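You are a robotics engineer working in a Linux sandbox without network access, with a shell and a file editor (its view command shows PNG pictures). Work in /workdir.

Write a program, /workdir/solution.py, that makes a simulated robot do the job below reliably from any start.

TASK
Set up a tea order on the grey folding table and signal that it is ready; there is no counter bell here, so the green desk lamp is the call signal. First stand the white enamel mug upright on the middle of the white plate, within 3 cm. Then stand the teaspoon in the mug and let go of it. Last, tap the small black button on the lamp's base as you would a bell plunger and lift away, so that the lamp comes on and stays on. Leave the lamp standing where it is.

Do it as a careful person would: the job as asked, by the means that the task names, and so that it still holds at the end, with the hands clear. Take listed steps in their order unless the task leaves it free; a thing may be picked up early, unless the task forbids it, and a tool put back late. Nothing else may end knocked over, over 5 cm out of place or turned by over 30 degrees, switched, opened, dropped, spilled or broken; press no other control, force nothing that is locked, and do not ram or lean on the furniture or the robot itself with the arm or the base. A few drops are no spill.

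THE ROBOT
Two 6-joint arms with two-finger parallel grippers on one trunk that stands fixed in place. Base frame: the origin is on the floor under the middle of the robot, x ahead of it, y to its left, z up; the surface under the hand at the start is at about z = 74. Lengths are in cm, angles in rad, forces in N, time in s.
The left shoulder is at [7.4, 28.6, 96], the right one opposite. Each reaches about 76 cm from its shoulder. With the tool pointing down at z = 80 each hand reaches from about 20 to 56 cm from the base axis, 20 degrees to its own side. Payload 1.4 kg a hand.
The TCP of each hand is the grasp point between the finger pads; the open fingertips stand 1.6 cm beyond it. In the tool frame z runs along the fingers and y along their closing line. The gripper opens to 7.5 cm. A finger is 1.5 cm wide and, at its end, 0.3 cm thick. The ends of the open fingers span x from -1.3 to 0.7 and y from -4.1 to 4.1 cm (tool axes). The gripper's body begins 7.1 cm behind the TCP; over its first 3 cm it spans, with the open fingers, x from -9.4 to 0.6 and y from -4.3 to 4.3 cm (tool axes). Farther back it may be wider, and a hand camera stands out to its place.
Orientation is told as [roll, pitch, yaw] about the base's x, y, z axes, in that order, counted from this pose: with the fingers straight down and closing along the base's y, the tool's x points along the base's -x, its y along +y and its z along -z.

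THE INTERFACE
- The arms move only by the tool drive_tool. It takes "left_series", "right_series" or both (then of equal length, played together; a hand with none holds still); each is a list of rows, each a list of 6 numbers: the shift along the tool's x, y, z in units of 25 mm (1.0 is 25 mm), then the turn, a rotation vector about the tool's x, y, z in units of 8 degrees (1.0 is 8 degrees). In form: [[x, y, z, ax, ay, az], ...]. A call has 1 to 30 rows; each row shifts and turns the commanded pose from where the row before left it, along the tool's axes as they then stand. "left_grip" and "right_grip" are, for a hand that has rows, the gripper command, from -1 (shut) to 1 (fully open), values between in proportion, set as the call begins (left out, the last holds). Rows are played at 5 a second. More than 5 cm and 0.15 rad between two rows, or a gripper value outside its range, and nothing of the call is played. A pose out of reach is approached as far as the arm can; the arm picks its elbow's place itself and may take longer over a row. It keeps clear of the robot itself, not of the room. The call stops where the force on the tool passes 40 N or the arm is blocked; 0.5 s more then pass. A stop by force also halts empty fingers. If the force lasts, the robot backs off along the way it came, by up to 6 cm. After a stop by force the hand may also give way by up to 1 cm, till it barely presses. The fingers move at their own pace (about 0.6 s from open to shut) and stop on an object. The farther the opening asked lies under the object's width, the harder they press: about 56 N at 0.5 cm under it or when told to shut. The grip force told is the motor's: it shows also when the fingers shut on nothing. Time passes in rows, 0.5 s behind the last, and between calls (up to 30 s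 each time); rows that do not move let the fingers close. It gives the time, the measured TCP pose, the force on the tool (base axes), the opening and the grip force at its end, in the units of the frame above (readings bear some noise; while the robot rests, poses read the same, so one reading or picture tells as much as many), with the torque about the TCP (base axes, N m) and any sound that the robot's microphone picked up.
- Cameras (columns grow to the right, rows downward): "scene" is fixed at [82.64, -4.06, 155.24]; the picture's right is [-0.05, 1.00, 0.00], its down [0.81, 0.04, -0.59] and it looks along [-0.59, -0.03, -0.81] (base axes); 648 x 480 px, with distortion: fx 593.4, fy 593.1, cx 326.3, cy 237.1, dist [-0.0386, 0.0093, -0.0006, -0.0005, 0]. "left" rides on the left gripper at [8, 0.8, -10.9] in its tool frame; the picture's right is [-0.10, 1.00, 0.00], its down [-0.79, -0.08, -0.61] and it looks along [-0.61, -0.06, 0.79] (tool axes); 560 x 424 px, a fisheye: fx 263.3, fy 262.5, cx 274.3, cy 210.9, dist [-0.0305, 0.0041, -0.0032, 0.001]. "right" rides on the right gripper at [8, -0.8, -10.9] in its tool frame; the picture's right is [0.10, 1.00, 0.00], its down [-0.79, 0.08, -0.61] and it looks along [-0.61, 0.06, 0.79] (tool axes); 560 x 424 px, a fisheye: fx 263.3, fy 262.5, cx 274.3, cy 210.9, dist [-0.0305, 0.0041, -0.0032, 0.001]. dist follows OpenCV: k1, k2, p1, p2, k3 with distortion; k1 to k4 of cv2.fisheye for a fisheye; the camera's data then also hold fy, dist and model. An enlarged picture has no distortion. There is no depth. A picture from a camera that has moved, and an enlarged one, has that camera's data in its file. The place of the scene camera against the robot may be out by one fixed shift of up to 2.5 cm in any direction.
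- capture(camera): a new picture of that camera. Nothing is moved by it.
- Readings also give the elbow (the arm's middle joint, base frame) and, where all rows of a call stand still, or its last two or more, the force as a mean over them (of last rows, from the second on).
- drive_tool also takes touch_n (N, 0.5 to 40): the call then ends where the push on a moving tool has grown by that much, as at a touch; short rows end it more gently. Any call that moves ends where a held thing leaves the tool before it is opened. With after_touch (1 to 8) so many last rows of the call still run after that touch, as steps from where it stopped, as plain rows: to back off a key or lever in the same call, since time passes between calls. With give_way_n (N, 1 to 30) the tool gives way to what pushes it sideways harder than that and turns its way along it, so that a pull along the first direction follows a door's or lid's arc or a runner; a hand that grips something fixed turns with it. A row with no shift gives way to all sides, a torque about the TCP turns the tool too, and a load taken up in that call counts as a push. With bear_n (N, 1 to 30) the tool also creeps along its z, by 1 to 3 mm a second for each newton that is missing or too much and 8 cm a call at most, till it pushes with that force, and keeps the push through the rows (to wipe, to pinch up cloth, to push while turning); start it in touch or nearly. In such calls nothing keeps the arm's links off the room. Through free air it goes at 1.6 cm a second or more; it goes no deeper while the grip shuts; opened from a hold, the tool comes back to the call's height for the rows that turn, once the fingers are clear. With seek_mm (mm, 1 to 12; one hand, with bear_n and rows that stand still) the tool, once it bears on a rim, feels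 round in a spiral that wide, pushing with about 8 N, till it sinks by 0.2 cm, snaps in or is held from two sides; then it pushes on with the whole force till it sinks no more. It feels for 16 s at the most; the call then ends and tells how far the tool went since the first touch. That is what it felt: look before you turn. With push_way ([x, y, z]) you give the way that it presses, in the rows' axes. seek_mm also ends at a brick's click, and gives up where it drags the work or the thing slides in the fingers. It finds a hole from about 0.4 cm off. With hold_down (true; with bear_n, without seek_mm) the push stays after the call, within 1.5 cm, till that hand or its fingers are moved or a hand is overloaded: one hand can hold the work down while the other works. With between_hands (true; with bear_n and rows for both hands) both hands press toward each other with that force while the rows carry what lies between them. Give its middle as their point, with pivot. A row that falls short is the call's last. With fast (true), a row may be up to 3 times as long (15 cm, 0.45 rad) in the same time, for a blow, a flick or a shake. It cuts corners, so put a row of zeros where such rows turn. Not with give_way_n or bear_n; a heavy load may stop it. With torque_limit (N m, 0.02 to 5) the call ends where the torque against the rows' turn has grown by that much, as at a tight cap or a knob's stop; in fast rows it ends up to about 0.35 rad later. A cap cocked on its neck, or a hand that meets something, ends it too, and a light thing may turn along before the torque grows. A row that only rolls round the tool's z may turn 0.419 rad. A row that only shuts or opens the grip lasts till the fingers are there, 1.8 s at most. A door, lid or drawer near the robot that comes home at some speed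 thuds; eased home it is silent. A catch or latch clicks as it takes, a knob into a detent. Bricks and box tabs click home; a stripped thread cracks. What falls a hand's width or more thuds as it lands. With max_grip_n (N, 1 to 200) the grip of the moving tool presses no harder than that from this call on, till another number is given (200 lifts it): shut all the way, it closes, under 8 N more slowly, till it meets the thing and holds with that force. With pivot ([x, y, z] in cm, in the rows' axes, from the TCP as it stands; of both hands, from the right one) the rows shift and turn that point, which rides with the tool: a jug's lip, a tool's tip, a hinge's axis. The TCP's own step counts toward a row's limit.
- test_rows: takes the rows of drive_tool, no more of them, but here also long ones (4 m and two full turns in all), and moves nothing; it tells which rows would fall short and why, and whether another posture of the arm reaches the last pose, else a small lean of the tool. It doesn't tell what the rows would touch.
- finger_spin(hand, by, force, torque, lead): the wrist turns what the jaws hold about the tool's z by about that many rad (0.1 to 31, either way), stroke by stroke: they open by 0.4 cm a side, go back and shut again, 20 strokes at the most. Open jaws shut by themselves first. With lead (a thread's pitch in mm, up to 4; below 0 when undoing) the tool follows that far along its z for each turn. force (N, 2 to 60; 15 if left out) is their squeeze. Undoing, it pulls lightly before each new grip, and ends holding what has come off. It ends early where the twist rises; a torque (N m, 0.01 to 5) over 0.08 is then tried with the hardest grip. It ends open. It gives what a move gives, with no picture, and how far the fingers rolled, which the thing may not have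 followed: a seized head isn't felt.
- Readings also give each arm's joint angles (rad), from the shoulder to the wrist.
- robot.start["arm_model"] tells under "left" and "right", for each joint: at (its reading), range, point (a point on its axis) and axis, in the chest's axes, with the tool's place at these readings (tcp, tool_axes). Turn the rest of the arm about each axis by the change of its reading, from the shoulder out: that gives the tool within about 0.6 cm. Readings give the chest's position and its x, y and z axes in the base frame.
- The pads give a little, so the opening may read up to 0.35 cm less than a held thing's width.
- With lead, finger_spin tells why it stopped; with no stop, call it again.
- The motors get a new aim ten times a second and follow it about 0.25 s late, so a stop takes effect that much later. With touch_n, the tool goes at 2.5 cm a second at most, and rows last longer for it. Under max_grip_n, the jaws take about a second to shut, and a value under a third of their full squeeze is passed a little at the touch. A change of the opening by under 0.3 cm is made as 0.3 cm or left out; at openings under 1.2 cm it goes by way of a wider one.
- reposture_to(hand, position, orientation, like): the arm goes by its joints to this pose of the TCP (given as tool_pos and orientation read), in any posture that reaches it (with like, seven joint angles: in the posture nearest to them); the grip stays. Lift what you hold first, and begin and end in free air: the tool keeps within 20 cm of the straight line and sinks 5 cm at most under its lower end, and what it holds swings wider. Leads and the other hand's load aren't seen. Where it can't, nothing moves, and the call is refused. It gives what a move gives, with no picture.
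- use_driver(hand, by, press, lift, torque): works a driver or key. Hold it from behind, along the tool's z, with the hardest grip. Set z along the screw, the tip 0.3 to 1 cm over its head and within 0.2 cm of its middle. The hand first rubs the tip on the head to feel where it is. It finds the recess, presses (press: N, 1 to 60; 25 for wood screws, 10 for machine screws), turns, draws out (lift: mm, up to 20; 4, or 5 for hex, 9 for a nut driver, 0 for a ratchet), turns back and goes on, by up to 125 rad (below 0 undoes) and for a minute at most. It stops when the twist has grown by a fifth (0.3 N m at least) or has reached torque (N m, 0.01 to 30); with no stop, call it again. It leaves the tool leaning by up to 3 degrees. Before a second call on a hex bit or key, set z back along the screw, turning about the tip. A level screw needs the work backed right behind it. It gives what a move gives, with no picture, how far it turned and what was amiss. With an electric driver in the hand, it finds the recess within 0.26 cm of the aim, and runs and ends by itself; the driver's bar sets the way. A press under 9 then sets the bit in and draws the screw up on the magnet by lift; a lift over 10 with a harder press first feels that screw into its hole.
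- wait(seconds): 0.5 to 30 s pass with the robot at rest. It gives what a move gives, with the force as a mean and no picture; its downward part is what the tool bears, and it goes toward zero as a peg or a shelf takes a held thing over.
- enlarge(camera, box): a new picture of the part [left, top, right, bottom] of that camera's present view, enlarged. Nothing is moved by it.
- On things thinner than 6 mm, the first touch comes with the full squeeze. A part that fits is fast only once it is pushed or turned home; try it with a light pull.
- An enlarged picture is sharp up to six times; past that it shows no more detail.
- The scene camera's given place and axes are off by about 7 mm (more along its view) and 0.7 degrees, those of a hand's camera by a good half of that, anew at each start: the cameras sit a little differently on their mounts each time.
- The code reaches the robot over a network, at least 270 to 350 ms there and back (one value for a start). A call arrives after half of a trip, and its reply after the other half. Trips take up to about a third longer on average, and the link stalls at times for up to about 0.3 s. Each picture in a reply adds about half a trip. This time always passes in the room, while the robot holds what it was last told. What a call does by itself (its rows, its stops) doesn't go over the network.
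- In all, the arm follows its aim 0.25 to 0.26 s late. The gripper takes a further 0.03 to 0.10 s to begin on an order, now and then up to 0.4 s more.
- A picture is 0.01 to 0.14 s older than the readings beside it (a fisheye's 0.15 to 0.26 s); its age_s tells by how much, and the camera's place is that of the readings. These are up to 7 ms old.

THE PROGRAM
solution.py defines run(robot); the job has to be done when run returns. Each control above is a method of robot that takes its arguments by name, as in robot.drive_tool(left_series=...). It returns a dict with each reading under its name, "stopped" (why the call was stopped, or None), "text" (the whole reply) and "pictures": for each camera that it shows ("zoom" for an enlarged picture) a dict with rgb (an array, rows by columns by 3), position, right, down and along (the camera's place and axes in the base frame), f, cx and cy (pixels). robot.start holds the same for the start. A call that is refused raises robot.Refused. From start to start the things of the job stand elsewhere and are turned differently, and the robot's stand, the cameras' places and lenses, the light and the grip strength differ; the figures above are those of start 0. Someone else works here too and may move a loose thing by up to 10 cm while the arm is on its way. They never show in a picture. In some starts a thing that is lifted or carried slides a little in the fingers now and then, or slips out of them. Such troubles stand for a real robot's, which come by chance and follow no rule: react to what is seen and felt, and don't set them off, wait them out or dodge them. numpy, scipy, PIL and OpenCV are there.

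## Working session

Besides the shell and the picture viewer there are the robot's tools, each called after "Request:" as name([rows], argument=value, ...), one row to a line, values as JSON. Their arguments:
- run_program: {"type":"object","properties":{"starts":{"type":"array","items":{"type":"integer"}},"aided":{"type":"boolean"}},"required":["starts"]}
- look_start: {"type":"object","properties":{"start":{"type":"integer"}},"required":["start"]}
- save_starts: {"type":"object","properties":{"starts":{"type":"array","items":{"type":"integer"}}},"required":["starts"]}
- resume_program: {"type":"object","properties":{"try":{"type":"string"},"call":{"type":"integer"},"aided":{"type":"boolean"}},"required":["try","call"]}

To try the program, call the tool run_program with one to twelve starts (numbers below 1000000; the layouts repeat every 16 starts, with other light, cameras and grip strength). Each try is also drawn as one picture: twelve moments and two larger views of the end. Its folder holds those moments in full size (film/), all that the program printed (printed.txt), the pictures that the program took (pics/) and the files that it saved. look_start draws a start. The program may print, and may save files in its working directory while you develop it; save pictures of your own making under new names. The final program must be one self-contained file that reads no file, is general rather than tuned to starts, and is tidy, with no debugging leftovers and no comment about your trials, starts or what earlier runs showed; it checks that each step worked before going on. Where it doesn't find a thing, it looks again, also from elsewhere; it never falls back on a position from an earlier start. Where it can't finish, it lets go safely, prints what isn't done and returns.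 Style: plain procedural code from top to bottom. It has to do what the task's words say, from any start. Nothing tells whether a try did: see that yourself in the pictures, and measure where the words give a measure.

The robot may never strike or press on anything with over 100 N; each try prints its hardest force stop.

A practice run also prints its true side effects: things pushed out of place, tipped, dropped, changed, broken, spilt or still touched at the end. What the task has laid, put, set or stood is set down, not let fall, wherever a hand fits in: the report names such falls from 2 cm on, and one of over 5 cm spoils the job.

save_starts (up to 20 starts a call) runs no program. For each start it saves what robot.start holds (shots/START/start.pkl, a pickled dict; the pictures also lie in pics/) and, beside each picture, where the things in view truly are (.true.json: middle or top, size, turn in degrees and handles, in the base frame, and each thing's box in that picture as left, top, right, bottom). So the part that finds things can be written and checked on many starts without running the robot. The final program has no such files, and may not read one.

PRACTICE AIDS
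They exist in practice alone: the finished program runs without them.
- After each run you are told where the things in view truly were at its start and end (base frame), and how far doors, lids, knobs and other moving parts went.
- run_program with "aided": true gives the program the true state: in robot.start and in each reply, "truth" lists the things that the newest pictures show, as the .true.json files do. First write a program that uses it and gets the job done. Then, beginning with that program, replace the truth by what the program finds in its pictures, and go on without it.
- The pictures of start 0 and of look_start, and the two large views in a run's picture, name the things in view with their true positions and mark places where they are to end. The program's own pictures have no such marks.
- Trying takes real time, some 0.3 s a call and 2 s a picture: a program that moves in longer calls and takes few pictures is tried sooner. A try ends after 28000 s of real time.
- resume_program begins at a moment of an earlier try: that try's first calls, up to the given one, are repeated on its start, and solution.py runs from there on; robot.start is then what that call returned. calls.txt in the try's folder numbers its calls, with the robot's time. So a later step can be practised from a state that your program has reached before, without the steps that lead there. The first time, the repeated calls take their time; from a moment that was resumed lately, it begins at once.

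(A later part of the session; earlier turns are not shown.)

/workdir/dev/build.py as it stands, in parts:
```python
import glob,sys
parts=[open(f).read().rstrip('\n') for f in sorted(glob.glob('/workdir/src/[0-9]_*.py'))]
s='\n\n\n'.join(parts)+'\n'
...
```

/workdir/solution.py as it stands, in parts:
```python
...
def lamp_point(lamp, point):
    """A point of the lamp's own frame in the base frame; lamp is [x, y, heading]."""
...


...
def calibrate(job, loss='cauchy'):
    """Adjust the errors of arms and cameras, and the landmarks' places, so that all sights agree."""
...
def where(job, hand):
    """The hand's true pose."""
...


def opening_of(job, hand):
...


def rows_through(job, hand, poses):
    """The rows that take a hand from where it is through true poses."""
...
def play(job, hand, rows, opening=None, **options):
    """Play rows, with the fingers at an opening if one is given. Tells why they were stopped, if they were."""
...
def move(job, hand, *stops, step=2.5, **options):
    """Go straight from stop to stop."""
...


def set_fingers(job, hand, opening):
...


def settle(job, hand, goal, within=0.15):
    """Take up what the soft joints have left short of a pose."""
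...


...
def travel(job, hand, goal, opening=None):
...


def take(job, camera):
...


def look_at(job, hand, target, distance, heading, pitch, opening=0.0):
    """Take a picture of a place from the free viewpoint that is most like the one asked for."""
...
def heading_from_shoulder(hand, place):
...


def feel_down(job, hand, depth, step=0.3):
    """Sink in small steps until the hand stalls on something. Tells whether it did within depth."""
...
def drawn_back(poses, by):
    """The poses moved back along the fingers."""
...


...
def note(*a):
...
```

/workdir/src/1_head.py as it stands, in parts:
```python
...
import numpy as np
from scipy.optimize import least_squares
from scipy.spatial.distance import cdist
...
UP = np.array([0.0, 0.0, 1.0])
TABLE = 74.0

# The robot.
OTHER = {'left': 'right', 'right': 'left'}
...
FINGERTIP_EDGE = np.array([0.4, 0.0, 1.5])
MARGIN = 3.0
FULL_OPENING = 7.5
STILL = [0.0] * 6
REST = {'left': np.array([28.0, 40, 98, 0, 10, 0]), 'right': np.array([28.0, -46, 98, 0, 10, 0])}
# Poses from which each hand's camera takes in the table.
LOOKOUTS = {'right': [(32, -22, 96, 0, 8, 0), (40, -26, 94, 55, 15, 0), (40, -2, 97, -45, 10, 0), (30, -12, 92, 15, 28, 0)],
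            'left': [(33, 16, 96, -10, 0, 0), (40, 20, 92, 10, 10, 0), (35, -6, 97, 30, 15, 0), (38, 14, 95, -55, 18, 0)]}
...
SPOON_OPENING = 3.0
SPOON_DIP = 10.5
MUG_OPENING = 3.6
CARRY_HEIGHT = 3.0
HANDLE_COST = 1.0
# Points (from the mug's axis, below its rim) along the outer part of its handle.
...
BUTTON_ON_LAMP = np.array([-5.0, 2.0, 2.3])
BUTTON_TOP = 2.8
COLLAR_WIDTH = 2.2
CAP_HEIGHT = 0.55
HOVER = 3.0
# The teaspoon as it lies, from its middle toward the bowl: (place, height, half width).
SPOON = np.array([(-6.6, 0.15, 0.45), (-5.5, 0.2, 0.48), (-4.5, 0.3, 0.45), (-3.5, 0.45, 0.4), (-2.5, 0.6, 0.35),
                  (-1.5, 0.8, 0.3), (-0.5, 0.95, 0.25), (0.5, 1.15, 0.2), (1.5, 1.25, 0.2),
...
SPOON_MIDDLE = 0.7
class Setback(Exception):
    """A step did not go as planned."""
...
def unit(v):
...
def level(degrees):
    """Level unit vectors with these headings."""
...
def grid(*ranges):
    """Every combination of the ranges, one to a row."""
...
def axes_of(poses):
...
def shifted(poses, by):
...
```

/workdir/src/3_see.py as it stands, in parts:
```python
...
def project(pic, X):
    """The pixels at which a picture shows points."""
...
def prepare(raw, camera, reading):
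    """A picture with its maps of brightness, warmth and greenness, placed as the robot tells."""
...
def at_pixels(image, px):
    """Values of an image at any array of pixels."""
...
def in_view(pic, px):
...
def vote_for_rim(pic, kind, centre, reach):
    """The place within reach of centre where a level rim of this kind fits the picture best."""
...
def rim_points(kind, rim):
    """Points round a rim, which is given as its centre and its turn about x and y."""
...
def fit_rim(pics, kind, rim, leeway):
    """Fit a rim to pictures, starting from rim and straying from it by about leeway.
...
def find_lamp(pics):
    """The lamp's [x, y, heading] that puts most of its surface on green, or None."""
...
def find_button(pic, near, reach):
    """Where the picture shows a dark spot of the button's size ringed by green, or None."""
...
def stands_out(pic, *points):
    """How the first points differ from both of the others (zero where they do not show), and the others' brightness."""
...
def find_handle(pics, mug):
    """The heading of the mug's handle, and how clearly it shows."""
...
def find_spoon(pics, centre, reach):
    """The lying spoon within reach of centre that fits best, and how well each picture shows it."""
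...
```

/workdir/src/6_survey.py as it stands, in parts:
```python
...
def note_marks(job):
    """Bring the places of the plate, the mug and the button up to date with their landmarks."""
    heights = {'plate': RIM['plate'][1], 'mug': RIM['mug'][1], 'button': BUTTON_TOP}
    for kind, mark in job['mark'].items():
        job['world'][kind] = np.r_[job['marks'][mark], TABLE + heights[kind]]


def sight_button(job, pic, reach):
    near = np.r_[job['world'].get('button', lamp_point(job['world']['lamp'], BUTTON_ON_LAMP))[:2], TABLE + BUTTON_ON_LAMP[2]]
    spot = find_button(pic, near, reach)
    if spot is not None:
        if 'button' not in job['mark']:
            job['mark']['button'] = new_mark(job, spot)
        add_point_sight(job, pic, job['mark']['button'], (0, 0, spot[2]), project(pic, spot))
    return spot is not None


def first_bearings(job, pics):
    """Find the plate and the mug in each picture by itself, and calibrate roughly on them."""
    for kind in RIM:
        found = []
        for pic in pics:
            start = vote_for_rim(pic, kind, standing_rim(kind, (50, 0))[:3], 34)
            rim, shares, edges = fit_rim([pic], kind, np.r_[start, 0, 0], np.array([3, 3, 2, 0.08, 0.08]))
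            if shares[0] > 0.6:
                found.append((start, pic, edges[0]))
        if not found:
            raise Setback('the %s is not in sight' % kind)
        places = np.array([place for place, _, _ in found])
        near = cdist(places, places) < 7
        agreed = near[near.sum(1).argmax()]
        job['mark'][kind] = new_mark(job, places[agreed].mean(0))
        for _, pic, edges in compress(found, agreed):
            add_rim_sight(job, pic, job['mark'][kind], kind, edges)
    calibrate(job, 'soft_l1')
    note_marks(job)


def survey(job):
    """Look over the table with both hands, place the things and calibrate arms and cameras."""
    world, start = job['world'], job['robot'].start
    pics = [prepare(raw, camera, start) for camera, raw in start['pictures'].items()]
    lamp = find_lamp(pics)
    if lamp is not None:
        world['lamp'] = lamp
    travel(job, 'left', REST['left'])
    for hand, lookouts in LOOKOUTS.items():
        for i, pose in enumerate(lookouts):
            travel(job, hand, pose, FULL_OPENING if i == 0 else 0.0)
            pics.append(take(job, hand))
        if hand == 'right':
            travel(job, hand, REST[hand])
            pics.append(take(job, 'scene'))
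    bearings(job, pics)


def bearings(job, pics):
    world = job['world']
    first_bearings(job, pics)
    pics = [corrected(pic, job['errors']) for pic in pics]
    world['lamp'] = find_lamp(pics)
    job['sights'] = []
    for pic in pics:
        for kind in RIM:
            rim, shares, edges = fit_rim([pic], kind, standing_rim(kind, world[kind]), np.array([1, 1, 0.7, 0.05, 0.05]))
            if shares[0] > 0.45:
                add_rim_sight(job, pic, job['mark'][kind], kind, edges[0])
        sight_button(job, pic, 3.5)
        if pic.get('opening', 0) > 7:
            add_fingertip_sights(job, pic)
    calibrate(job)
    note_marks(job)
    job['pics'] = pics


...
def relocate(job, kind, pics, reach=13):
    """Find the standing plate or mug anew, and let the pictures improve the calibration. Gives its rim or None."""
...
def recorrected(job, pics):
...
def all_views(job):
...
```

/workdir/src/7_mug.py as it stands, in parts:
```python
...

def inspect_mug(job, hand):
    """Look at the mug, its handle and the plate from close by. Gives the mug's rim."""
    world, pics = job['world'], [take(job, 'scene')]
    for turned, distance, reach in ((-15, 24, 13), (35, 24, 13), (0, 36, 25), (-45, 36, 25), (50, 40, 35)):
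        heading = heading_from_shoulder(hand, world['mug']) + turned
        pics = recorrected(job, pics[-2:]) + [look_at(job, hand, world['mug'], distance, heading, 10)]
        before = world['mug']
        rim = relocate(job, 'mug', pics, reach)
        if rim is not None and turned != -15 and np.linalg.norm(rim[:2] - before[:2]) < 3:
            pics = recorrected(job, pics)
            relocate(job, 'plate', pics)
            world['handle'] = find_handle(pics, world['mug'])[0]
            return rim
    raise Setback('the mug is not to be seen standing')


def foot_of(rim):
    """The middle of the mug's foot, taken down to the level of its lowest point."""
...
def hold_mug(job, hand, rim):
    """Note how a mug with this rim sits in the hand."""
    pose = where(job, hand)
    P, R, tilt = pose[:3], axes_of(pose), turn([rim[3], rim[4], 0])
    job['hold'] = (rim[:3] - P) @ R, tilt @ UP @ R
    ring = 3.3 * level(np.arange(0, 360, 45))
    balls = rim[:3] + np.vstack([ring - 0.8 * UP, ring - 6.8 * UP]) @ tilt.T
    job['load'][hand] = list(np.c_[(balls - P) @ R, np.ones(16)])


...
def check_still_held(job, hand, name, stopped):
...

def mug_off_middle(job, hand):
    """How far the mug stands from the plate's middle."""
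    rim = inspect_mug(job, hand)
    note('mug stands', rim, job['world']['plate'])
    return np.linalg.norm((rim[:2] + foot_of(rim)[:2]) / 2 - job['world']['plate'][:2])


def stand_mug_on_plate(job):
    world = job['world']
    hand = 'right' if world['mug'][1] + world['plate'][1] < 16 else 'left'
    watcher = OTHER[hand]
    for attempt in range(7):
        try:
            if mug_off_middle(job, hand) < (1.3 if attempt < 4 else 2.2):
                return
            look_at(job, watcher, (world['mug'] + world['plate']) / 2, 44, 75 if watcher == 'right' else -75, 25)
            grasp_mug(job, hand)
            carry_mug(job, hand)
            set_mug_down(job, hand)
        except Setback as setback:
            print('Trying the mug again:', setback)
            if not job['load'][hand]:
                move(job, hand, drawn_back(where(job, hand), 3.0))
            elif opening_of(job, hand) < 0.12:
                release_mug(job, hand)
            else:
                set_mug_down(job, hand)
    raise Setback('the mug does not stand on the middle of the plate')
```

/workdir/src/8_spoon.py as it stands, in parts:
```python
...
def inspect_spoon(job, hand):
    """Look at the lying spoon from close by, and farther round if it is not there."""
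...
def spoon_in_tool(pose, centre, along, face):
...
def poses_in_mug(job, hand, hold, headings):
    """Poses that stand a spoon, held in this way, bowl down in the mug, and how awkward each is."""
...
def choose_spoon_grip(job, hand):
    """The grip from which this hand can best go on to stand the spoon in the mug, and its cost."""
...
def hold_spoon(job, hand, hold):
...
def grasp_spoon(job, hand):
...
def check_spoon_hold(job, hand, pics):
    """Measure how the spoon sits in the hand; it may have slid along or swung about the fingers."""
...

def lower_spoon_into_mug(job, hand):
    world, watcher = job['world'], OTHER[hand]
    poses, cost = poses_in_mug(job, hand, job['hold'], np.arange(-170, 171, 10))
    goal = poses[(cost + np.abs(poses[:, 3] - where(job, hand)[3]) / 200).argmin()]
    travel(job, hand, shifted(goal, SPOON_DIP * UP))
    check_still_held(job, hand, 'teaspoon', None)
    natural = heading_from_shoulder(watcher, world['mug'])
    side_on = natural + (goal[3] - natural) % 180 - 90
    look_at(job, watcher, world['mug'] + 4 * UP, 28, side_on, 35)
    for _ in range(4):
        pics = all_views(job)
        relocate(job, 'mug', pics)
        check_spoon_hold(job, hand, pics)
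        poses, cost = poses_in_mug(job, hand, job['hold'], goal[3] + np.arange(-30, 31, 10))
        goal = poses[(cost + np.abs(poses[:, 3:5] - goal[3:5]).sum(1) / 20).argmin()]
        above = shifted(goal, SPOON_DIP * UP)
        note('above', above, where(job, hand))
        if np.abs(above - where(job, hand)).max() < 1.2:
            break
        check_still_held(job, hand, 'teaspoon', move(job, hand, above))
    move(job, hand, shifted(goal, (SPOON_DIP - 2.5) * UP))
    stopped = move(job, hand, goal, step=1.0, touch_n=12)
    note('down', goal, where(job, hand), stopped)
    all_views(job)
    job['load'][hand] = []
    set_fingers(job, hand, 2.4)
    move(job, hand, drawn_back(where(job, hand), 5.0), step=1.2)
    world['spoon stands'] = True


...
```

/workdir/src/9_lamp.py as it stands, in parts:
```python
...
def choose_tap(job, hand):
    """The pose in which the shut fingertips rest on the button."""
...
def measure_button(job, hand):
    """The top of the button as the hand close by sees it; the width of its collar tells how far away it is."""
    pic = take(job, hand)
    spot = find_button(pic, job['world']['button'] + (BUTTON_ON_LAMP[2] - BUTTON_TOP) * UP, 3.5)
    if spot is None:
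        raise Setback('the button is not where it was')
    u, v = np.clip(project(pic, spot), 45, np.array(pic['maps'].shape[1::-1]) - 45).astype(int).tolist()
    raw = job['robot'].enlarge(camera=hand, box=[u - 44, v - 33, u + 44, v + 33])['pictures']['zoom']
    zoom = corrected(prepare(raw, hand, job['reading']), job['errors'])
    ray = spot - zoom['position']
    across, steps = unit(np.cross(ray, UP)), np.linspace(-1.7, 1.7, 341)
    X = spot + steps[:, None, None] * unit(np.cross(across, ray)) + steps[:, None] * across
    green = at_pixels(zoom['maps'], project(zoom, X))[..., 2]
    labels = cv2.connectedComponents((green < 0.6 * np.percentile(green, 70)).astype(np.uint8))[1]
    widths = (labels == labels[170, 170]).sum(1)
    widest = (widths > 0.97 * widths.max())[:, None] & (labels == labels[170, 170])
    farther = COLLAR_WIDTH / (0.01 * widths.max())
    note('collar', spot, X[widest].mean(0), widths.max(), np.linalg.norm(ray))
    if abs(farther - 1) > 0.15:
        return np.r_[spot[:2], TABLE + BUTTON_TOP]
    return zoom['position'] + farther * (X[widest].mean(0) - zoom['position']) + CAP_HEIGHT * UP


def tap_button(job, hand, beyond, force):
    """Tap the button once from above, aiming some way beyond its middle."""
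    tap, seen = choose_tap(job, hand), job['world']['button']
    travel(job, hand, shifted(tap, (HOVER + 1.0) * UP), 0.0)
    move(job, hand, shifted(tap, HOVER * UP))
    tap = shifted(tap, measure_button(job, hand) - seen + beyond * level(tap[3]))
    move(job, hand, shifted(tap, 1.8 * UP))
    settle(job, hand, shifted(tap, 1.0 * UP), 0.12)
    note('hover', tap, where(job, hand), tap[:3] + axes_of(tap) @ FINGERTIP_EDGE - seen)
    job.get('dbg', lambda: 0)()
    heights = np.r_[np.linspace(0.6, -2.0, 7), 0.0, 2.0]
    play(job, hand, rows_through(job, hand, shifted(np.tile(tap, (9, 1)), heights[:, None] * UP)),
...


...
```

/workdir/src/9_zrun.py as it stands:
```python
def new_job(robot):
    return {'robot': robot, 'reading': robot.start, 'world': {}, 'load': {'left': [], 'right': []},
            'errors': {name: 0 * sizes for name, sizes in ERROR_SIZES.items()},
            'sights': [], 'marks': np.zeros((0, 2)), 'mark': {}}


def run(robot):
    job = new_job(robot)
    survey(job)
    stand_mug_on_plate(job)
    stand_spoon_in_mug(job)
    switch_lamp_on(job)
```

View /workdir/pics/a.png

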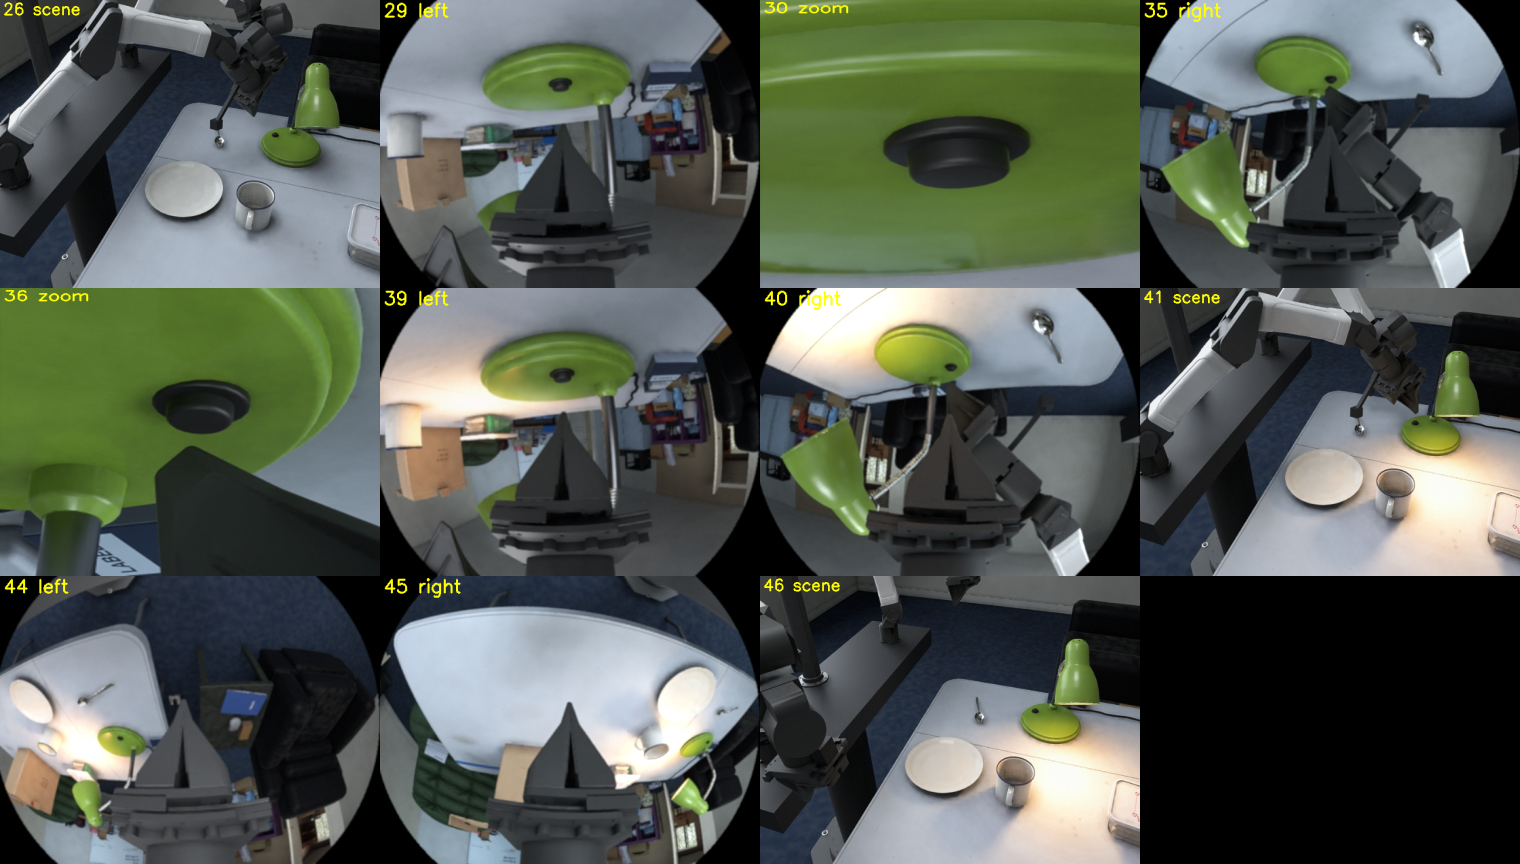

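```bash
cd /workdir && python3 - <<'E'
import sys; sys.path.insert(0,'dev')
from load import *
ims=[]
for d in ('010_start1','010_start9'):
    fs=sorted(glob.glob(f'runs/{d}/pics/*.png')); names=[os.path.basename(f) for f in fs]
    print(names[-24:-8])
    for f in fs[-19:-13]:
        im=cv2.imread(f)[:,:,::-1].copy(); cv2.putText(im,os.path.basename(f),(5,24),0,0.9,(255,255,0),2); ims.append(im)
sheet(ims,4,'pics/a.png',(400,303))
E
```

```text
['087_left.png', '106_right.png', '107_left.png', '108_right.png', '109_scene.png', '111_left.png', '112_right.png', '113_scene.png', '116_left.png', '117_right.png', '118_scene.png', '124_right.png', '126_right.png', '127_scene.png', '129_right.png', '131_left.png']
['072_right.png', '077_left.png', '078_scene.png', '081_left.png', '097_right.png', '098_left.png', '099_right.png', '100_scene.png', '103_left.png', '104_right.png', '105_scene.png', '111_right.png', '113_right.png', '114_scene.png', '116_right.png', '118_left.png']
```

View /workdir/pics/a.png

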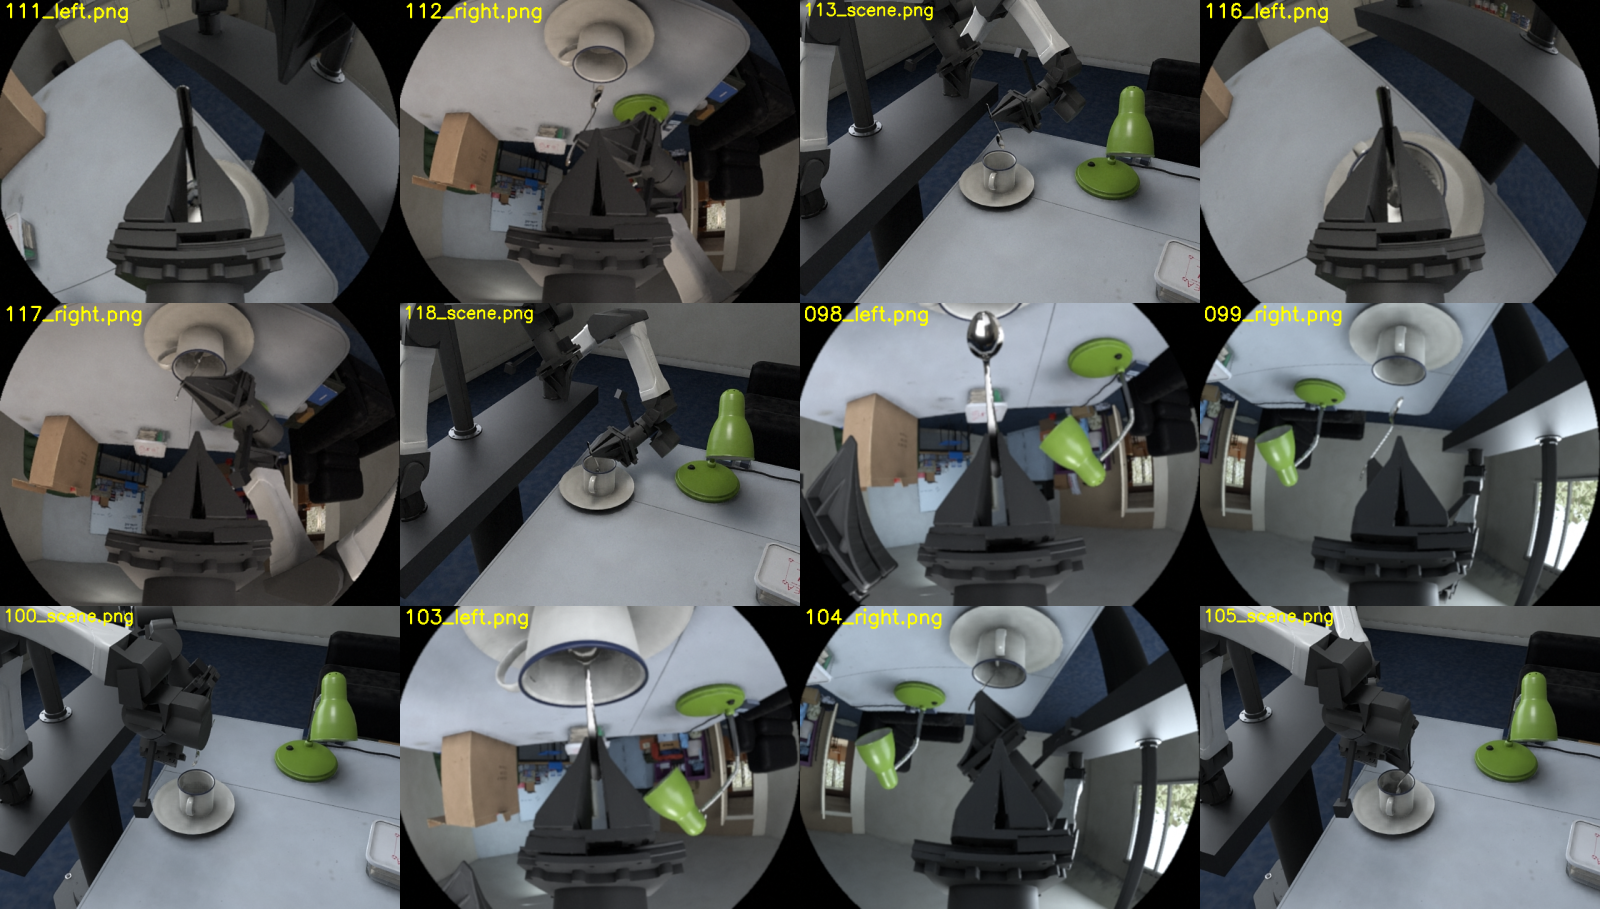

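```bash
cd /workdir && python3 - <<'E'
import sys; sys.path.insert(0,'dev')
from load import *
ims=[]
for f in ('010_start1/pics/124_right','010_start1/pics/126_right','010_start1/pics/127_scene','010_start9/pics/111_right','010_start9/pics/113_right','010_start9/pics/114_scene'):
    im=cv2.imread('runs/'+f+'.png')[:,:,::-1].copy()
    im=im[0:200,150:410] if 'right' in f else im[200:380,200:434]
    ims.append(im)
sheet(ims,3,'pics/a.png',(440,338))
E
```

```text
(no output)
```

View /workdir/pics/a.png

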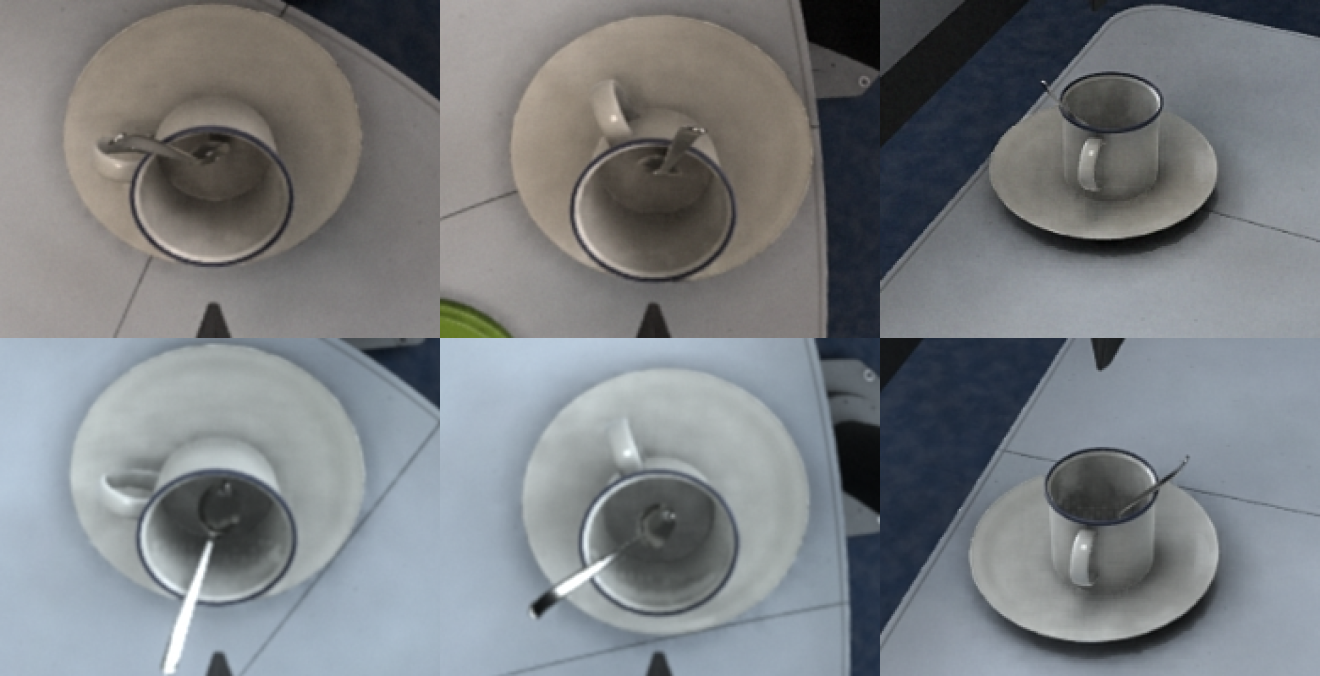

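```bash
cd /workdir && python3 - <<'E'
def sub(f,a,b,n=1):
    f='/workdir/src/'+f; s=open(f).read(); assert a in s,(f,a); open(f,'w').write(s.replace(a,b))
def cut(f,a,new):
    f='/workdir/src/'+f; s=open(f).read(); i=s.index(a); open(f,'w').write(s[:i]+new)
open('/workdir/src/3_see.py','a').write('''


def standing_spoon_shows(pics, mug):
    """How clearly the pictures show a spoon's handle that leans out over the mug's rim."""
    heading, lean = grid(np.arange(-180, 180, 3), np.radians([25, 33, 41, 49])).T
    along = (np.sin(lean)[:, None] * level(heading) + np.cos(lean)[:, None] * UP)[:, None]
    X = mug + 4.0 * level(heading)[:, None] + 0.3 * UP + np.linspace(-2.5, 3.0, 12)[:, None] * along
    score = 0
    for pic in pics:
        across = unit(np.cross(X - pic['position'], along))
        apart, _ = stands_out(pic, X + np.array([-0.25, 0, 0.25])[:, None, None, None] * across, X + across, X - across)
        score += np.clip(np.abs(apart[..., 0]).max(0) / 0.3, 0, 1).mean(1)
    return score.max() / len(pics)


def glow(pics, lamp):
    """For each picture, how bright and warm it shows points of the table that the lamp shines on."""
    around = np.linspace(-9, 9, 9)
    X = lamp_point(lamp, LIT_SPOT + grid(around, around, [0]))
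    return np.array([at_pixels(pic['maps'], project(pic, X)) @ [1, 1, 0] * in_view(pic, project(pic, X)) for pic in pics])
''')
sub('1_head.py',"HOVER = 3.0\n","HOVER = 3.0\nLIT_SPOT = np.array([4.0, -20.0, 0.0])\n")
sub('1_head.py',"TABLE = 74.0\n","TABLE = 74.0\nWORK_AREA = np.array([45.0, 0.0, TABLE])\n")
cut('8_spoon.py','def lower_spoon_into_mug','''def mug_off_middle(world):
    return np.linalg.norm(world['mug'][:2] - world['plate'][:2])


def aim_spoon(job, hand):
    """Bring the spoon over the mug while the other hand watches. Gives the pose at which to let go."""
    watcher = OTHER[hand]
    poses, cost = poses_in_mug(job, hand, job['hold'], np.arange(-170, 171, 10))
    goal = poses[(cost + np.abs(poses[:, 3] - where(job, hand)[3]) / 200).argmin()]
    travel(job, hand, shifted(goal, SPOON_DIP * UP))
    natural = heading_from_shoulder(watcher, job['world']['mug'])
    look_at(job, watcher, job['world']['mug'] + 4 * UP, 28, natural + (goal[3] - natural) % 180 - 90, 35)
    for _ in range(4):
        check_still_held(job, hand, 'teaspoon', move(job, hand, shifted(goal, SPOON_DIP * UP)))
        pics = all_views(job)
        if relocate(job, 'mug', pics) is None or mug_off_middle(job['world']) > FAR_OFF_MIDDLE:
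            raise Setback('the mug is not where it was stood')
        check_spoon_hold(job, hand, pics)
        poses, cost = poses_in_mug(job, hand, job['hold'], goal[3] + np.arange(-30, 31, 10))
        goal = poses[(cost + np.abs(poses[:, 3:5] - goal[3:5]).sum(1) / 20).argmin()]
        note('above', shifted(goal, SPOON_DIP * UP), where(job, hand), cost.min())
        if np.abs(shifted(goal, SPOON_DIP * UP) - where(job, hand)).max() < 1.2:
            break
    return goal


def lower_spoon(job, hand, goal):
    check_still_held(job, hand, 'teaspoon', move(job, hand, shifted(goal, (SPOON_DIP - 1.5) * UP)))
    stopped = move(job, hand, goal, step=1.0, touch_n=12)
    note('down', goal, where(job, hand), stopped)
    if where(job, hand)[2] > goal[2] + 3.0:
        move(job, hand, shifted(goal, SPOON_DIP * UP))
        raise Setback('the teaspoon did not go into the mug')
    job['load'][hand] = []
    set_fingers(job, hand, 2.4)
    move(job, hand, drawn_back(where(job, hand), 5.0), step=1.2)


def lay_spoon_back(job, hand):
    """Lay a spoon that is still held down where it was taken."""
    if opening_of(job, hand) > EMPTY:
        travel(job, hand, shifted(job['picked'], 5.0 * UP))
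        move(job, hand, shifted(job['picked'], 1.0 * UP), step=0.8, touch_n=12)
        feel_down(job, hand, 1.2)
        set_fingers(job, hand, SPOON_OPENING)
        move(job, hand, shifted(where(job, hand), 4.0 * UP))
    job['load'][hand] = []


def spoon_stands(job, hand):
    """Look into the mug from several sides, and tell whether the spoon stands in it."""
    world, pics = job['world'], []
    world['spoon stands'] = True
    travel(job, OTHER[hand], REST[OTHER[hand]])
    for turned in (-15, 35, 10, -45):
        pics.append(look_at(job, hand, world['mug'], 24, heading_from_shoulder(hand, world['mug']) + turned, 0))
        if len(pics) > 1 and relocate(job, 'mug', pics[-2:]) is not None:
            shows = standing_spoon_shows(pics[-2:], world['mug'])
            note('spoon shows', shows)
            if shows > 0.42:
                relocate(job, 'plate', pics[-2:])
                return True
    del world['spoon stands']
    return False


def stand_spoon_in_mug(job):
    world = job['world']
    world['spoon'] = find_spoon(recorrected(job, job['pics']), WORK_AREA + SPOON_MIDDLE * UP, 36)[0]
    for _ in range(6):
        hand = min(REST, key=lambda hand: choose_spoon_grip(job, hand)[1])
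        try:
            travel(job, OTHER[hand], REST[OTHER[hand]])
            inspect_spoon(job, hand)
            grasp_spoon(job, hand)
            lower_spoon(job, hand, aim_spoon(job, hand))
        except Setback as setback:
            print('Trying the teaspoon again:', setback)
            if job['load'][hand]:
                lay_spoon_back(job, hand)
        stands = spoon_stands(job, OTHER[hand])
        if mug_off_middle(world) > FAR_OFF_MIDDLE:
            stand_mug_on_plate(job)
        if stands:
            return
    raise Setback('the teaspoon does not stand in the mug')
''')
sub('8_spoon.py',"""    pose = where(job, hand)
    hold_spoon(job, hand, spoon_in_tool(np.r_""","""    job['picked'] = pose = where(job, hand)
    hold_spoon(job, hand, spoon_in_tool(np.r_""")
sub('1_head.py',"MUG_OPENING = 3.6\n","MUG_OPENING = 3.6\nFAR_OFF_MIDDLE = 2.3\n")
sub('1_head.py',"FULL_OPENING = 7.5\n","FULL_OPENING = 7.5\nEMPTY = 0.12\n")
sub('7_mug.py',"< 0.12:","< EMPTY:")
sub('7_mug.py','''def mug_off_middle(job, hand):
    """How far the mug stands from the plate's middle."""
    rim = inspect_mug(job, hand)
    note('mug stands', rim, job['world']['plate'])
    return np.linalg.norm((rim[:2] + foot_of(rim)[:2]) / 2 - job['world']['plate'][:2])
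''','''def mug_off_middle(world):
    return np.linalg.norm(world['mug'][:2] - world['plate'][:2])
''')
sub('8_spoon.py','''def mug_off_middle(world):
    return np.linalg.norm(world['mug'][:2] - world['plate'][:2])


''','')
sub('7_mug.py',"""            if mug_off_middle(job, hand) < (1.3 if attempt < 4 else 2.2):
""","""            inspect_mug(job, hand)
            note('mug stands', world['mug'], world['plate'])
            if mug_off_middle(world) < (1.4 if attempt < 4 else FAR_OFF_MIDDLE):
""")
sub('7_mug.py',"""from close by. Gives the mug's rim.""","from close by.")
sub('7_mug.py',"""            world['handle'] = find_handle(pics, world['mug'])[0]
            return rim
""","""            world['handle'] = find_handle(pics, world['mug'])[0]
            note('empty mug shows', standing_spoon_shows(pics[-2:], world['mug']))
            return
""")
cut('9_lamp.py','def tap_button','''def hover_over_button(job, hand):
    """Bring the shut fingertips over the button. Gives the pose in which they would rest on it."""
    tap = choose_tap(job, hand)
    travel(job, hand, shifted(tap, (HOVER + 1.0) * UP), 0.0)
    move(job, hand, shifted(tap, HOVER * UP))
    return shifted(tap, measure_button(job, hand) - job['world']['button'])


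def tap_button(job, hand, tap, force):
    """One stroke down onto the button and up again. Tells whether the lamp came on."""
    dark = glow(all_views(job), job['world']['lamp'])
    move(job, hand, shifted(tap, 1.8 * UP))
    settle(job, hand, shifted(tap, 1.0 * UP), 0.12)
    heights = np.r_[np.linspace(0.6, -0.2 * force, 7), 0.0, 2.0]
    play(job, hand, rows_through(job, hand, shifted(np.tile(tap, (9, 1)), heights[:, None] * UP)),
         touch_n=force, after_touch=2)
    note('tapped', tap[:3] + axes_of(tap) @ FINGERTIP_EDGE - job['world']['button'], where(job, hand) - tap, job['reading']['text'][-14:])
    move(job, hand, shifted(tap, HOVER * UP))
    rise = np.percentile(glow(all_views(job), job['world']['lamp']) - dark, 70, axis=1)
    note('rise', rise)
    return rise.max() > 0.2


def inspect_lamp(job, hand):
    """Look at the button from close by; if it is not there, find the lamp anew from farther off."""
    world = job['world']
    for turned in (0, -30, 30):
        heading = heading_from_shoulder(hand, world['button']) + turned
        if sight_button(job, look_at(job, hand, world['button'], 22, heading, 15), 3.0):
            calibrate(job)
            note_marks(job)
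            return
        look_at(job, hand, world['button'], 38, heading, 25)
        place_lamp(job, all_views(job))
    raise Setback('the button is not to be seen')


def switch_lamp_on(job):
    hand = 'left' if job['world']['button'][1] > -8 else 'right'
    for beyond, force in ((-0.2, 10), (0.4, 12), (-0.7, 12), (-0.2, 16), (0.4, 16), (-0.7, 16)):
        try:
            travel(job, OTHER[hand], REST[OTHER[hand]])
            inspect_lamp(job, hand)
            tap = hover_over_button(job, hand)
            if tap_button(job, hand, shifted(tap, beyond * level(tap[3])), force):
                return
        except Setback as setback:
            print('Trying the button again:', setback)
    raise Setback('the lamp does not come on')
''')
sub('6_survey.py',"""    near = np.r_[job['world'].get('button', lamp_point(job['world']['lamp'], BUTTON_ON_LAMP))[:2], TABLE + BUTTON_ON_LAMP[2]]
    spot = find_button(pic, near, reach)
""","""    spot = find_button(pic, job['world']['button'], reach)
""")
sub('6_survey.py',"def sight_button(",'''def place_lamp(job, pics):
    """Find the lamp, and expect the button at its place on the foot. Tells whether the lamp was found."""
    lamp = find_lamp(pics)
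    if lamp is not None:
        job['world'].update(lamp=lamp, button=lamp_point(lamp, BUTTON_ON_LAMP))
        job['mark'].pop('button', None)
    return lamp is not None


def sight_button(''')
sub('6_survey.py',"""    lamp = find_lamp(pics)
    if lamp is not None:
        world['lamp'] = lamp
    travel(job, 'left', REST['left'])
    for hand, lookouts in LOOKOUTS.items():
        for i, pose in enumerate(lookouts):
            travel(job, hand, pose, FULL_OPENING if i == 0 else 0.0)
            pics.append(take(job, hand))
        if hand == 'right':
            travel(job, hand, REST[hand])
            pics.append(take(job, 'scene'))
    bearings(job, pics)
""","""    place_lamp(job, pics)
    for aside in (0.0, 8.0, -8.0):
        for hand, lookouts in LOOKOUTS.items():
            travel(job, OTHER[hand], REST[OTHER[hand]])
            pics.append(take(job, 'scene'))
            for i, pose in enumerate(lookouts):
                travel(job, hand, shifted(pose, [0, aside, abs(aside) / 2]), FULL_OPENING if i == 0 else 0.0)
                pics.append(take(job, hand))
        try:
            return bearings(job, pics)
        except Setback as setback:
            print('Looking again:', setback)
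    raise Setback('the things are not all to be seen')
""")
sub('6_survey.py',"    world, start = job['world'], job['robot'].start\n","    start = job['robot'].start\n")
sub('6_survey.py',"""    world['lamp'] = find_lamp(pics)
""","""    if not place_lamp(job, pics):
        raise Setback('the lamp is not in sight')
""")
sub('6_survey.py','''def first_bearings(job, pics):
    """Find the plate and the mug in each picture by itself, and calibrate roughly on them."""
''','''def first_bearings(job, pics):
    """Find the plate and the mug in each picture by itself, and calibrate roughly on them."""
    job['sights'] = []
''')
sub('6_survey.py',"'button': BUTTON_TOP}","'button': BUTTON_ON_LAMP[2]}")
sub('1_head.py',"BUTTON_TOP = 2.8\n","")
sub('9_lamp.py',"job['world']['button'] + (BUTTON_ON_LAMP[2] - BUTTON_TOP) * UP, 3.5)","job['world']['button'], 3.5)")
sub('9_lamp.py',"return np.r_[spot[:2], TABLE + BUTTON_TOP]","return spot + CAP_HEIGHT * UP")
cut('9_zrun.py','def run(robot)','''def run(robot):
    job = new_job(robot)
    left_to_do = ['mug on the plate', 'teaspoon in the mug', 'lamp on']
    try:
        survey(job)
        for step in (stand_mug_on_plate, stand_spoon_in_mug, switch_lamp_on):
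            step(job)
            print('Done:', left_to_do.pop(0))
    except (Setback, robot.Refused) as setback:
        print('Not done: %s (%s)' % (', '.join(left_to_do), setback))
    for hand in REST:
        try:
            travel(job, hand, REST[hand])
        except (Setback, robot.Refused) as setback:
            print('The %s hand stays where it is: %s' % (hand, setback))
''')
E
python3 dev/build.py && python3 -m pyflakes solution.py 2>/dev/null | head
```

```text
1430 lines
```

Request:
run_program(starts=[0], aided=true)

```text
start 0: the program ran to its end; ended at 171 s after 104 calls; force stops 0; side effects: none; picture: runs/014_start0/film.png
truly, at the start (base frame, cm): enamel mug middle [54.6, -20.8, 78.0], turned -90.0 degrees; side plate middle [34.6, -20.0, 75.0], turned -73.0 degrees; teaspoon middle [23.9, 15.1, 74.7], turned -93.0 degrees; lamp button middle [54.2, 12.3, 76.6], slid to -0.0 (shut 0.0, open 0.3); lamp gooseneck middle [60.7, 8.2, 96.7], turned to -0.0 degrees (shut -70.0, open 70.0); lamp neck middle [59.5, 13.7, 91.3], turned to 0.2 degrees (shut -35.0, open 30.0); lamp shade middle [62.7, 1.4, 97.9], turned to 0.0 degrees (shut -50.0, open 40.0); desk lamp middle [59.2, 10.3, 80.8], turned -90.0 degrees
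truly, at the end (base frame, cm): enamel mug middle [35.5, -21.3, 78.6], turned -74.0 degrees; side plate middle [34.6, -20.0, 75.0], turned -73.0 degrees; teaspoon middle [27.3, 13.8, 74.7], turned -110.0 degrees; lamp button middle [54.2, 12.3, 76.6], slid to -0.0 (shut 0.0, open 0.3); lamp neck middle [59.4, 13.7, 91.3], turned to 0.3 degrees (shut -35.0, open 30.0); packet of labels middle [60.8, 23.6, 74.6], turned -90.0 degrees
truly, parts that move: lamp button slides from 0 (shut) to 3 (open) mm: -0 at the start, -0 to -0 on the way, -0 at the end; lamp gooseneck turns from -70 (shut) to 70 (open) degrees: -0 at the start, -0 to -0 on the way, -0 at the end; lamp neck turns from -35 (shut) to 30 (open) degrees: 0.2 at the start, 0.2 to 0.3 on the way, 0.3 at the end; lamp shade turns from -50 (shut) to 40 (open) degrees: 0 at the start, 0 to 0.1 on the way, 0.1 at the end
Done: mug on the plate
Trying the teaspoon again: the left hand was stopped: stopped in row 6 (left hand): the held thing left the tool; the commanded pose is now the measured one
Done: teaspoon in the mug
Done: lamp on
```

```bash
cd /workdir && cat runs/014_start0/notes.txt | cut -c1-230
```

```text
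[25] find_handle [] 0.0s -> -90.0 1.22
[25] empty mug shows 0.49
[25] mug stands [53.69, -19.66, 81.75] [33.45, -20.37, 75.9]
[37] gripped [51.6, -16.28, 79.95, 30.0, 10.0, 0.0] [51.88, -16.19, 80.31, 29.99, 10.38, -0.21] 0.7 56.0
[41] hold [51.18, -20.01, 83.27, -0.01, 0.03] [0.85, 0.46, -0.09, 0.04, 0.06] [0.0, 0.6, 0.5] 0.7
[43] hold [46.07, -19.83, 85.17, 0.04, 0.1] [-0.16, 0.05, 0.08, -0.01, 0.0] [0.67] 0.7
[45] hold [39.95, -20.18, 85.04, 0.03, 0.1] [-0.01, 0.01, -0.0, 0.0, -0.0] [0.65] 0.7
[49] hold [34.09, -20.66, 85.27, 0.02, 0.09] [-0.01, -0.01, -0.11, -0.01, -0.03] [0.0, 0.65, 0.28] 0.7
[56] set down True [33.99, -20.38, 74.74] [33.36, -20.42, 75.9]
[63] find_handle [] 0.0s -> -72.0 0.65
[63] empty mug shows 0.48
[63] mug stands [34.01, -20.41, 82.52] [33.36, -20.43, 75.9]
[67] spoon [22.83, 14.61, 74.7, -92.0] [0.53, 0.25]
[69] near spoon [23.08, 14.6, 74.7, -93.75] [0.25, -0.01, 0.0, -1.75] [0.71]
[77] gripped True [23.31, 18.54, 75.36, 86.25, -25.0, 0.0] [23.37, 18.37, 75.69, 86.09, -26.08, 0.01] 0.7
[78] lifted 0.7
[79] STOP stopped in row 6 (left hand): the held thing left the tool; the commanded pose is now the measured one
[84] spoon shows 0.65
[91] collar [52.66, 12.05, 76.3] [52.64, 12.11, 76.22] 207 15.86
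[98] tapped [0.49, -0.2, 0.06] [-0.01, -0.05, 1.03, 0.13, -0.27, -0.47] ]
heard: click
[102] rise [0.56, 0.62, 0.47]
[104] world {'lamp': [57.8, 9.5, 1.4], 'button': [52.8, 12.0, 76.3], 'plate': [33.3, -20.4, 75.9], 'mug': [34.0, -20.3, 82.6], 'handle': -72.0, 'spoon': [22.8, 14.6, 74.7, -92.0], 'spoon stands': 1.0}
[104] left [-0.14, 0.07, -0.01, 0.67, -0.01, -0.77, 1.08, 0.48, -0.23, 1.26, 0.77, -1.17, -0.14, -0.38, -0.3]
[104] right [-0.2, 0.1, 0.04, 1.17, 0.22, -1.96, 1.2, -0.53, -0.62, -1.1, -0.35, 0.55, -0.02, 0.43, -0.91]
[104] scene [0.73, -0.89, -0.58, -0.19, 0.58, 0.06]
```

View /workdir/runs/014_start0/film.png

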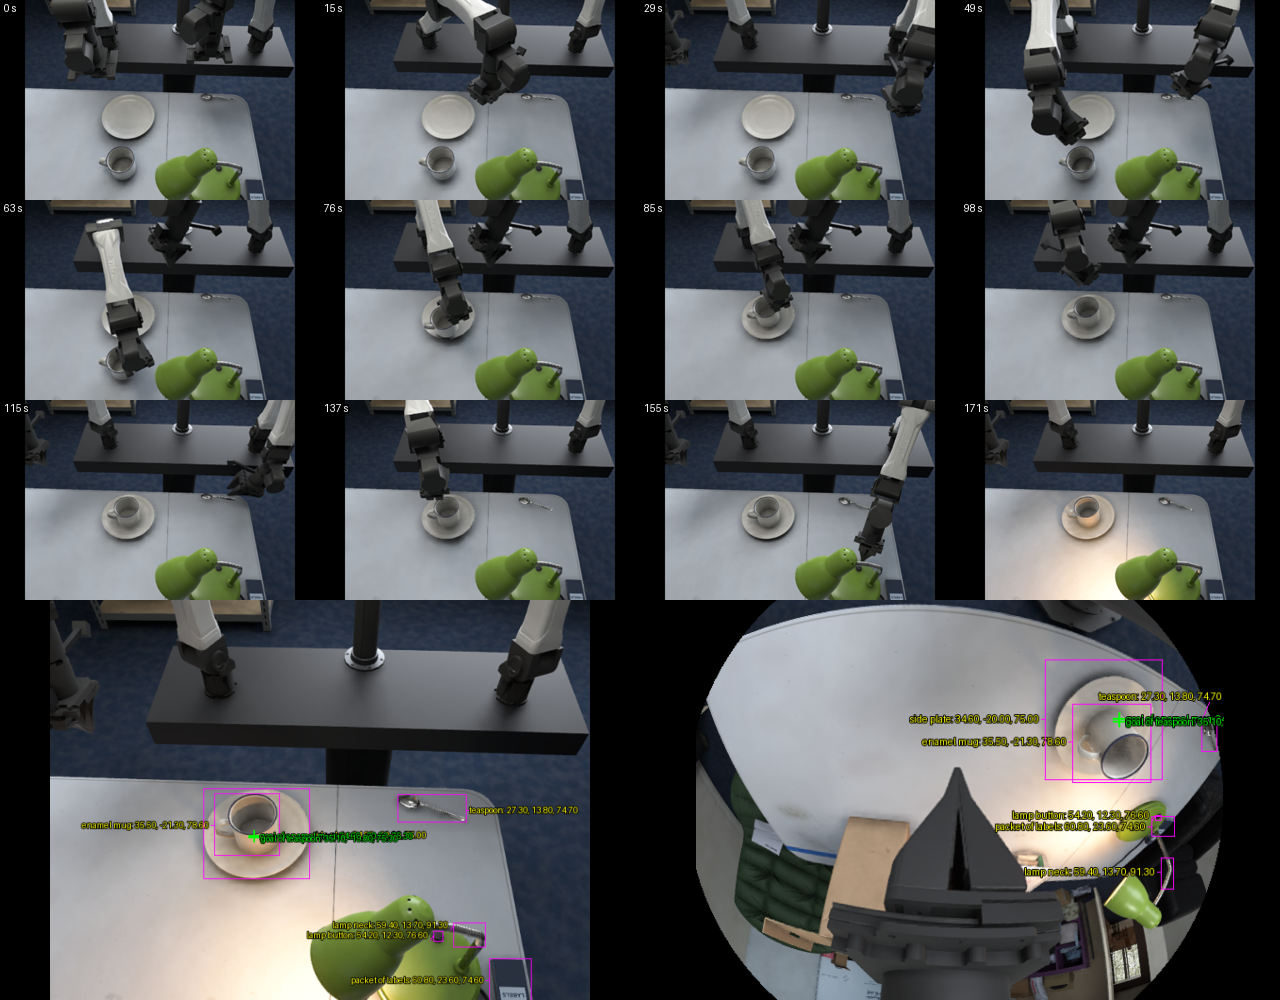

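```bash
cd /workdir && python3 - <<'E'
f='/workdir/src/3_see.py'; s=open(f).read(); i=s.index('def standing_spoon_shows'); j=s.index('def glow')
s=s[:i]+'''def standing_spoon_shows(pics, mug):
    """How clearly all pictures show the blue of the mug's rim broken at the same place, as by a leaning spoon."""
    breaks = []
    for pic in pics:
        rim = fit_rim([pic], 'mug', np.r_[mug, 0, 0], np.array([0.5, 0.5, 0.5, 0.05, 0.05]))[0]
        X = rim[:3] + (rim_points('mug', rim) - rim[:3]) * np.linspace(0.92, 1.08, 9)[:, None, None]
        warmth = at_pixels(pic['maps'], project(pic, X))[..., 1]
        blue = np.median(warmth.max(0)) - warmth.min(0)
        beside = np.minimum(np.roll(blue, 4), np.roll(blue, -4))
        breaks.append(maximum_filter1d((beside - blue) / np.median(blue), 3, mode='wrap'))
    return np.min(breaks, 0).max()


'''+s[j:]
open(f,'w').write(s)
f='/workdir/src/1_head.py'; s=open(f).read(); s=s.replace("from scipy.optimize","from scipy.ndimage import maximum_filter1d\nfrom scipy.optimize"); open(f,'w').write(s)
E
cat > dev/t9.py <<'E'
from load import *
def P(run,n):
    f=glob.glob(f'/workdir/runs/{run}/pics/{n:03d}_*.png')[0]; raw=json.load(open(f[:-4]+'.json')); raw['rgb']=cv2.imread(f)[:,:,::-1].copy()
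    return prepare(raw,'scene',None)
def test(run,ns,mug):
    pics=[]
    for n in ns:
        p=P(run,n); c=vote_for_rim(p,'mug',np.array(mug),8); rim=fit_rim([p],'mug',np.r_[c,0,0],np.array([2,2,2,.08,.08]))[0]
        p['position']=p['position']+mug-rim[:3]; pics.append(p)
    print(run,ns,round(standing_spoon_shows(pics,np.array(mug)),2),[round(standing_spoon_shows([p],np.array(mug)),2) for p in pics])
if __name__=='__main__':
    test('010_start1',(124,126),[32.6,5.2,82.5]); test('010_start9',(111,113),[39.7,-11.1,82.5])
    print([os.path.basename(f)[:-4] for f in sorted(glob.glob('/workdir/runs/014_start0/pics/*.png'))][14:45])
E
python3 dev/t9.py
```

```text
010_start1 (124, 126) 0.57 [np.float32(0.57), np.float32(1.04)]
010_start9 (111, 113) 1.11 [np.float32(1.14), np.float32(1.11)]
['028_right', '031_right', '033_left', '036_left', '037_right', '038_scene', '048_left', '049_right', '050_scene', '052_right', '054_right', '057_left', '058_right', '059_scene', '071_scene', '073_right', '076_right', '080_left', '081_scene', '084_left', '100_right', '102_right', '106_left', '110_left', '111_zoom', '112_left', '113_right', '114_scene', '121_left', '122_right', '123_scene']
```

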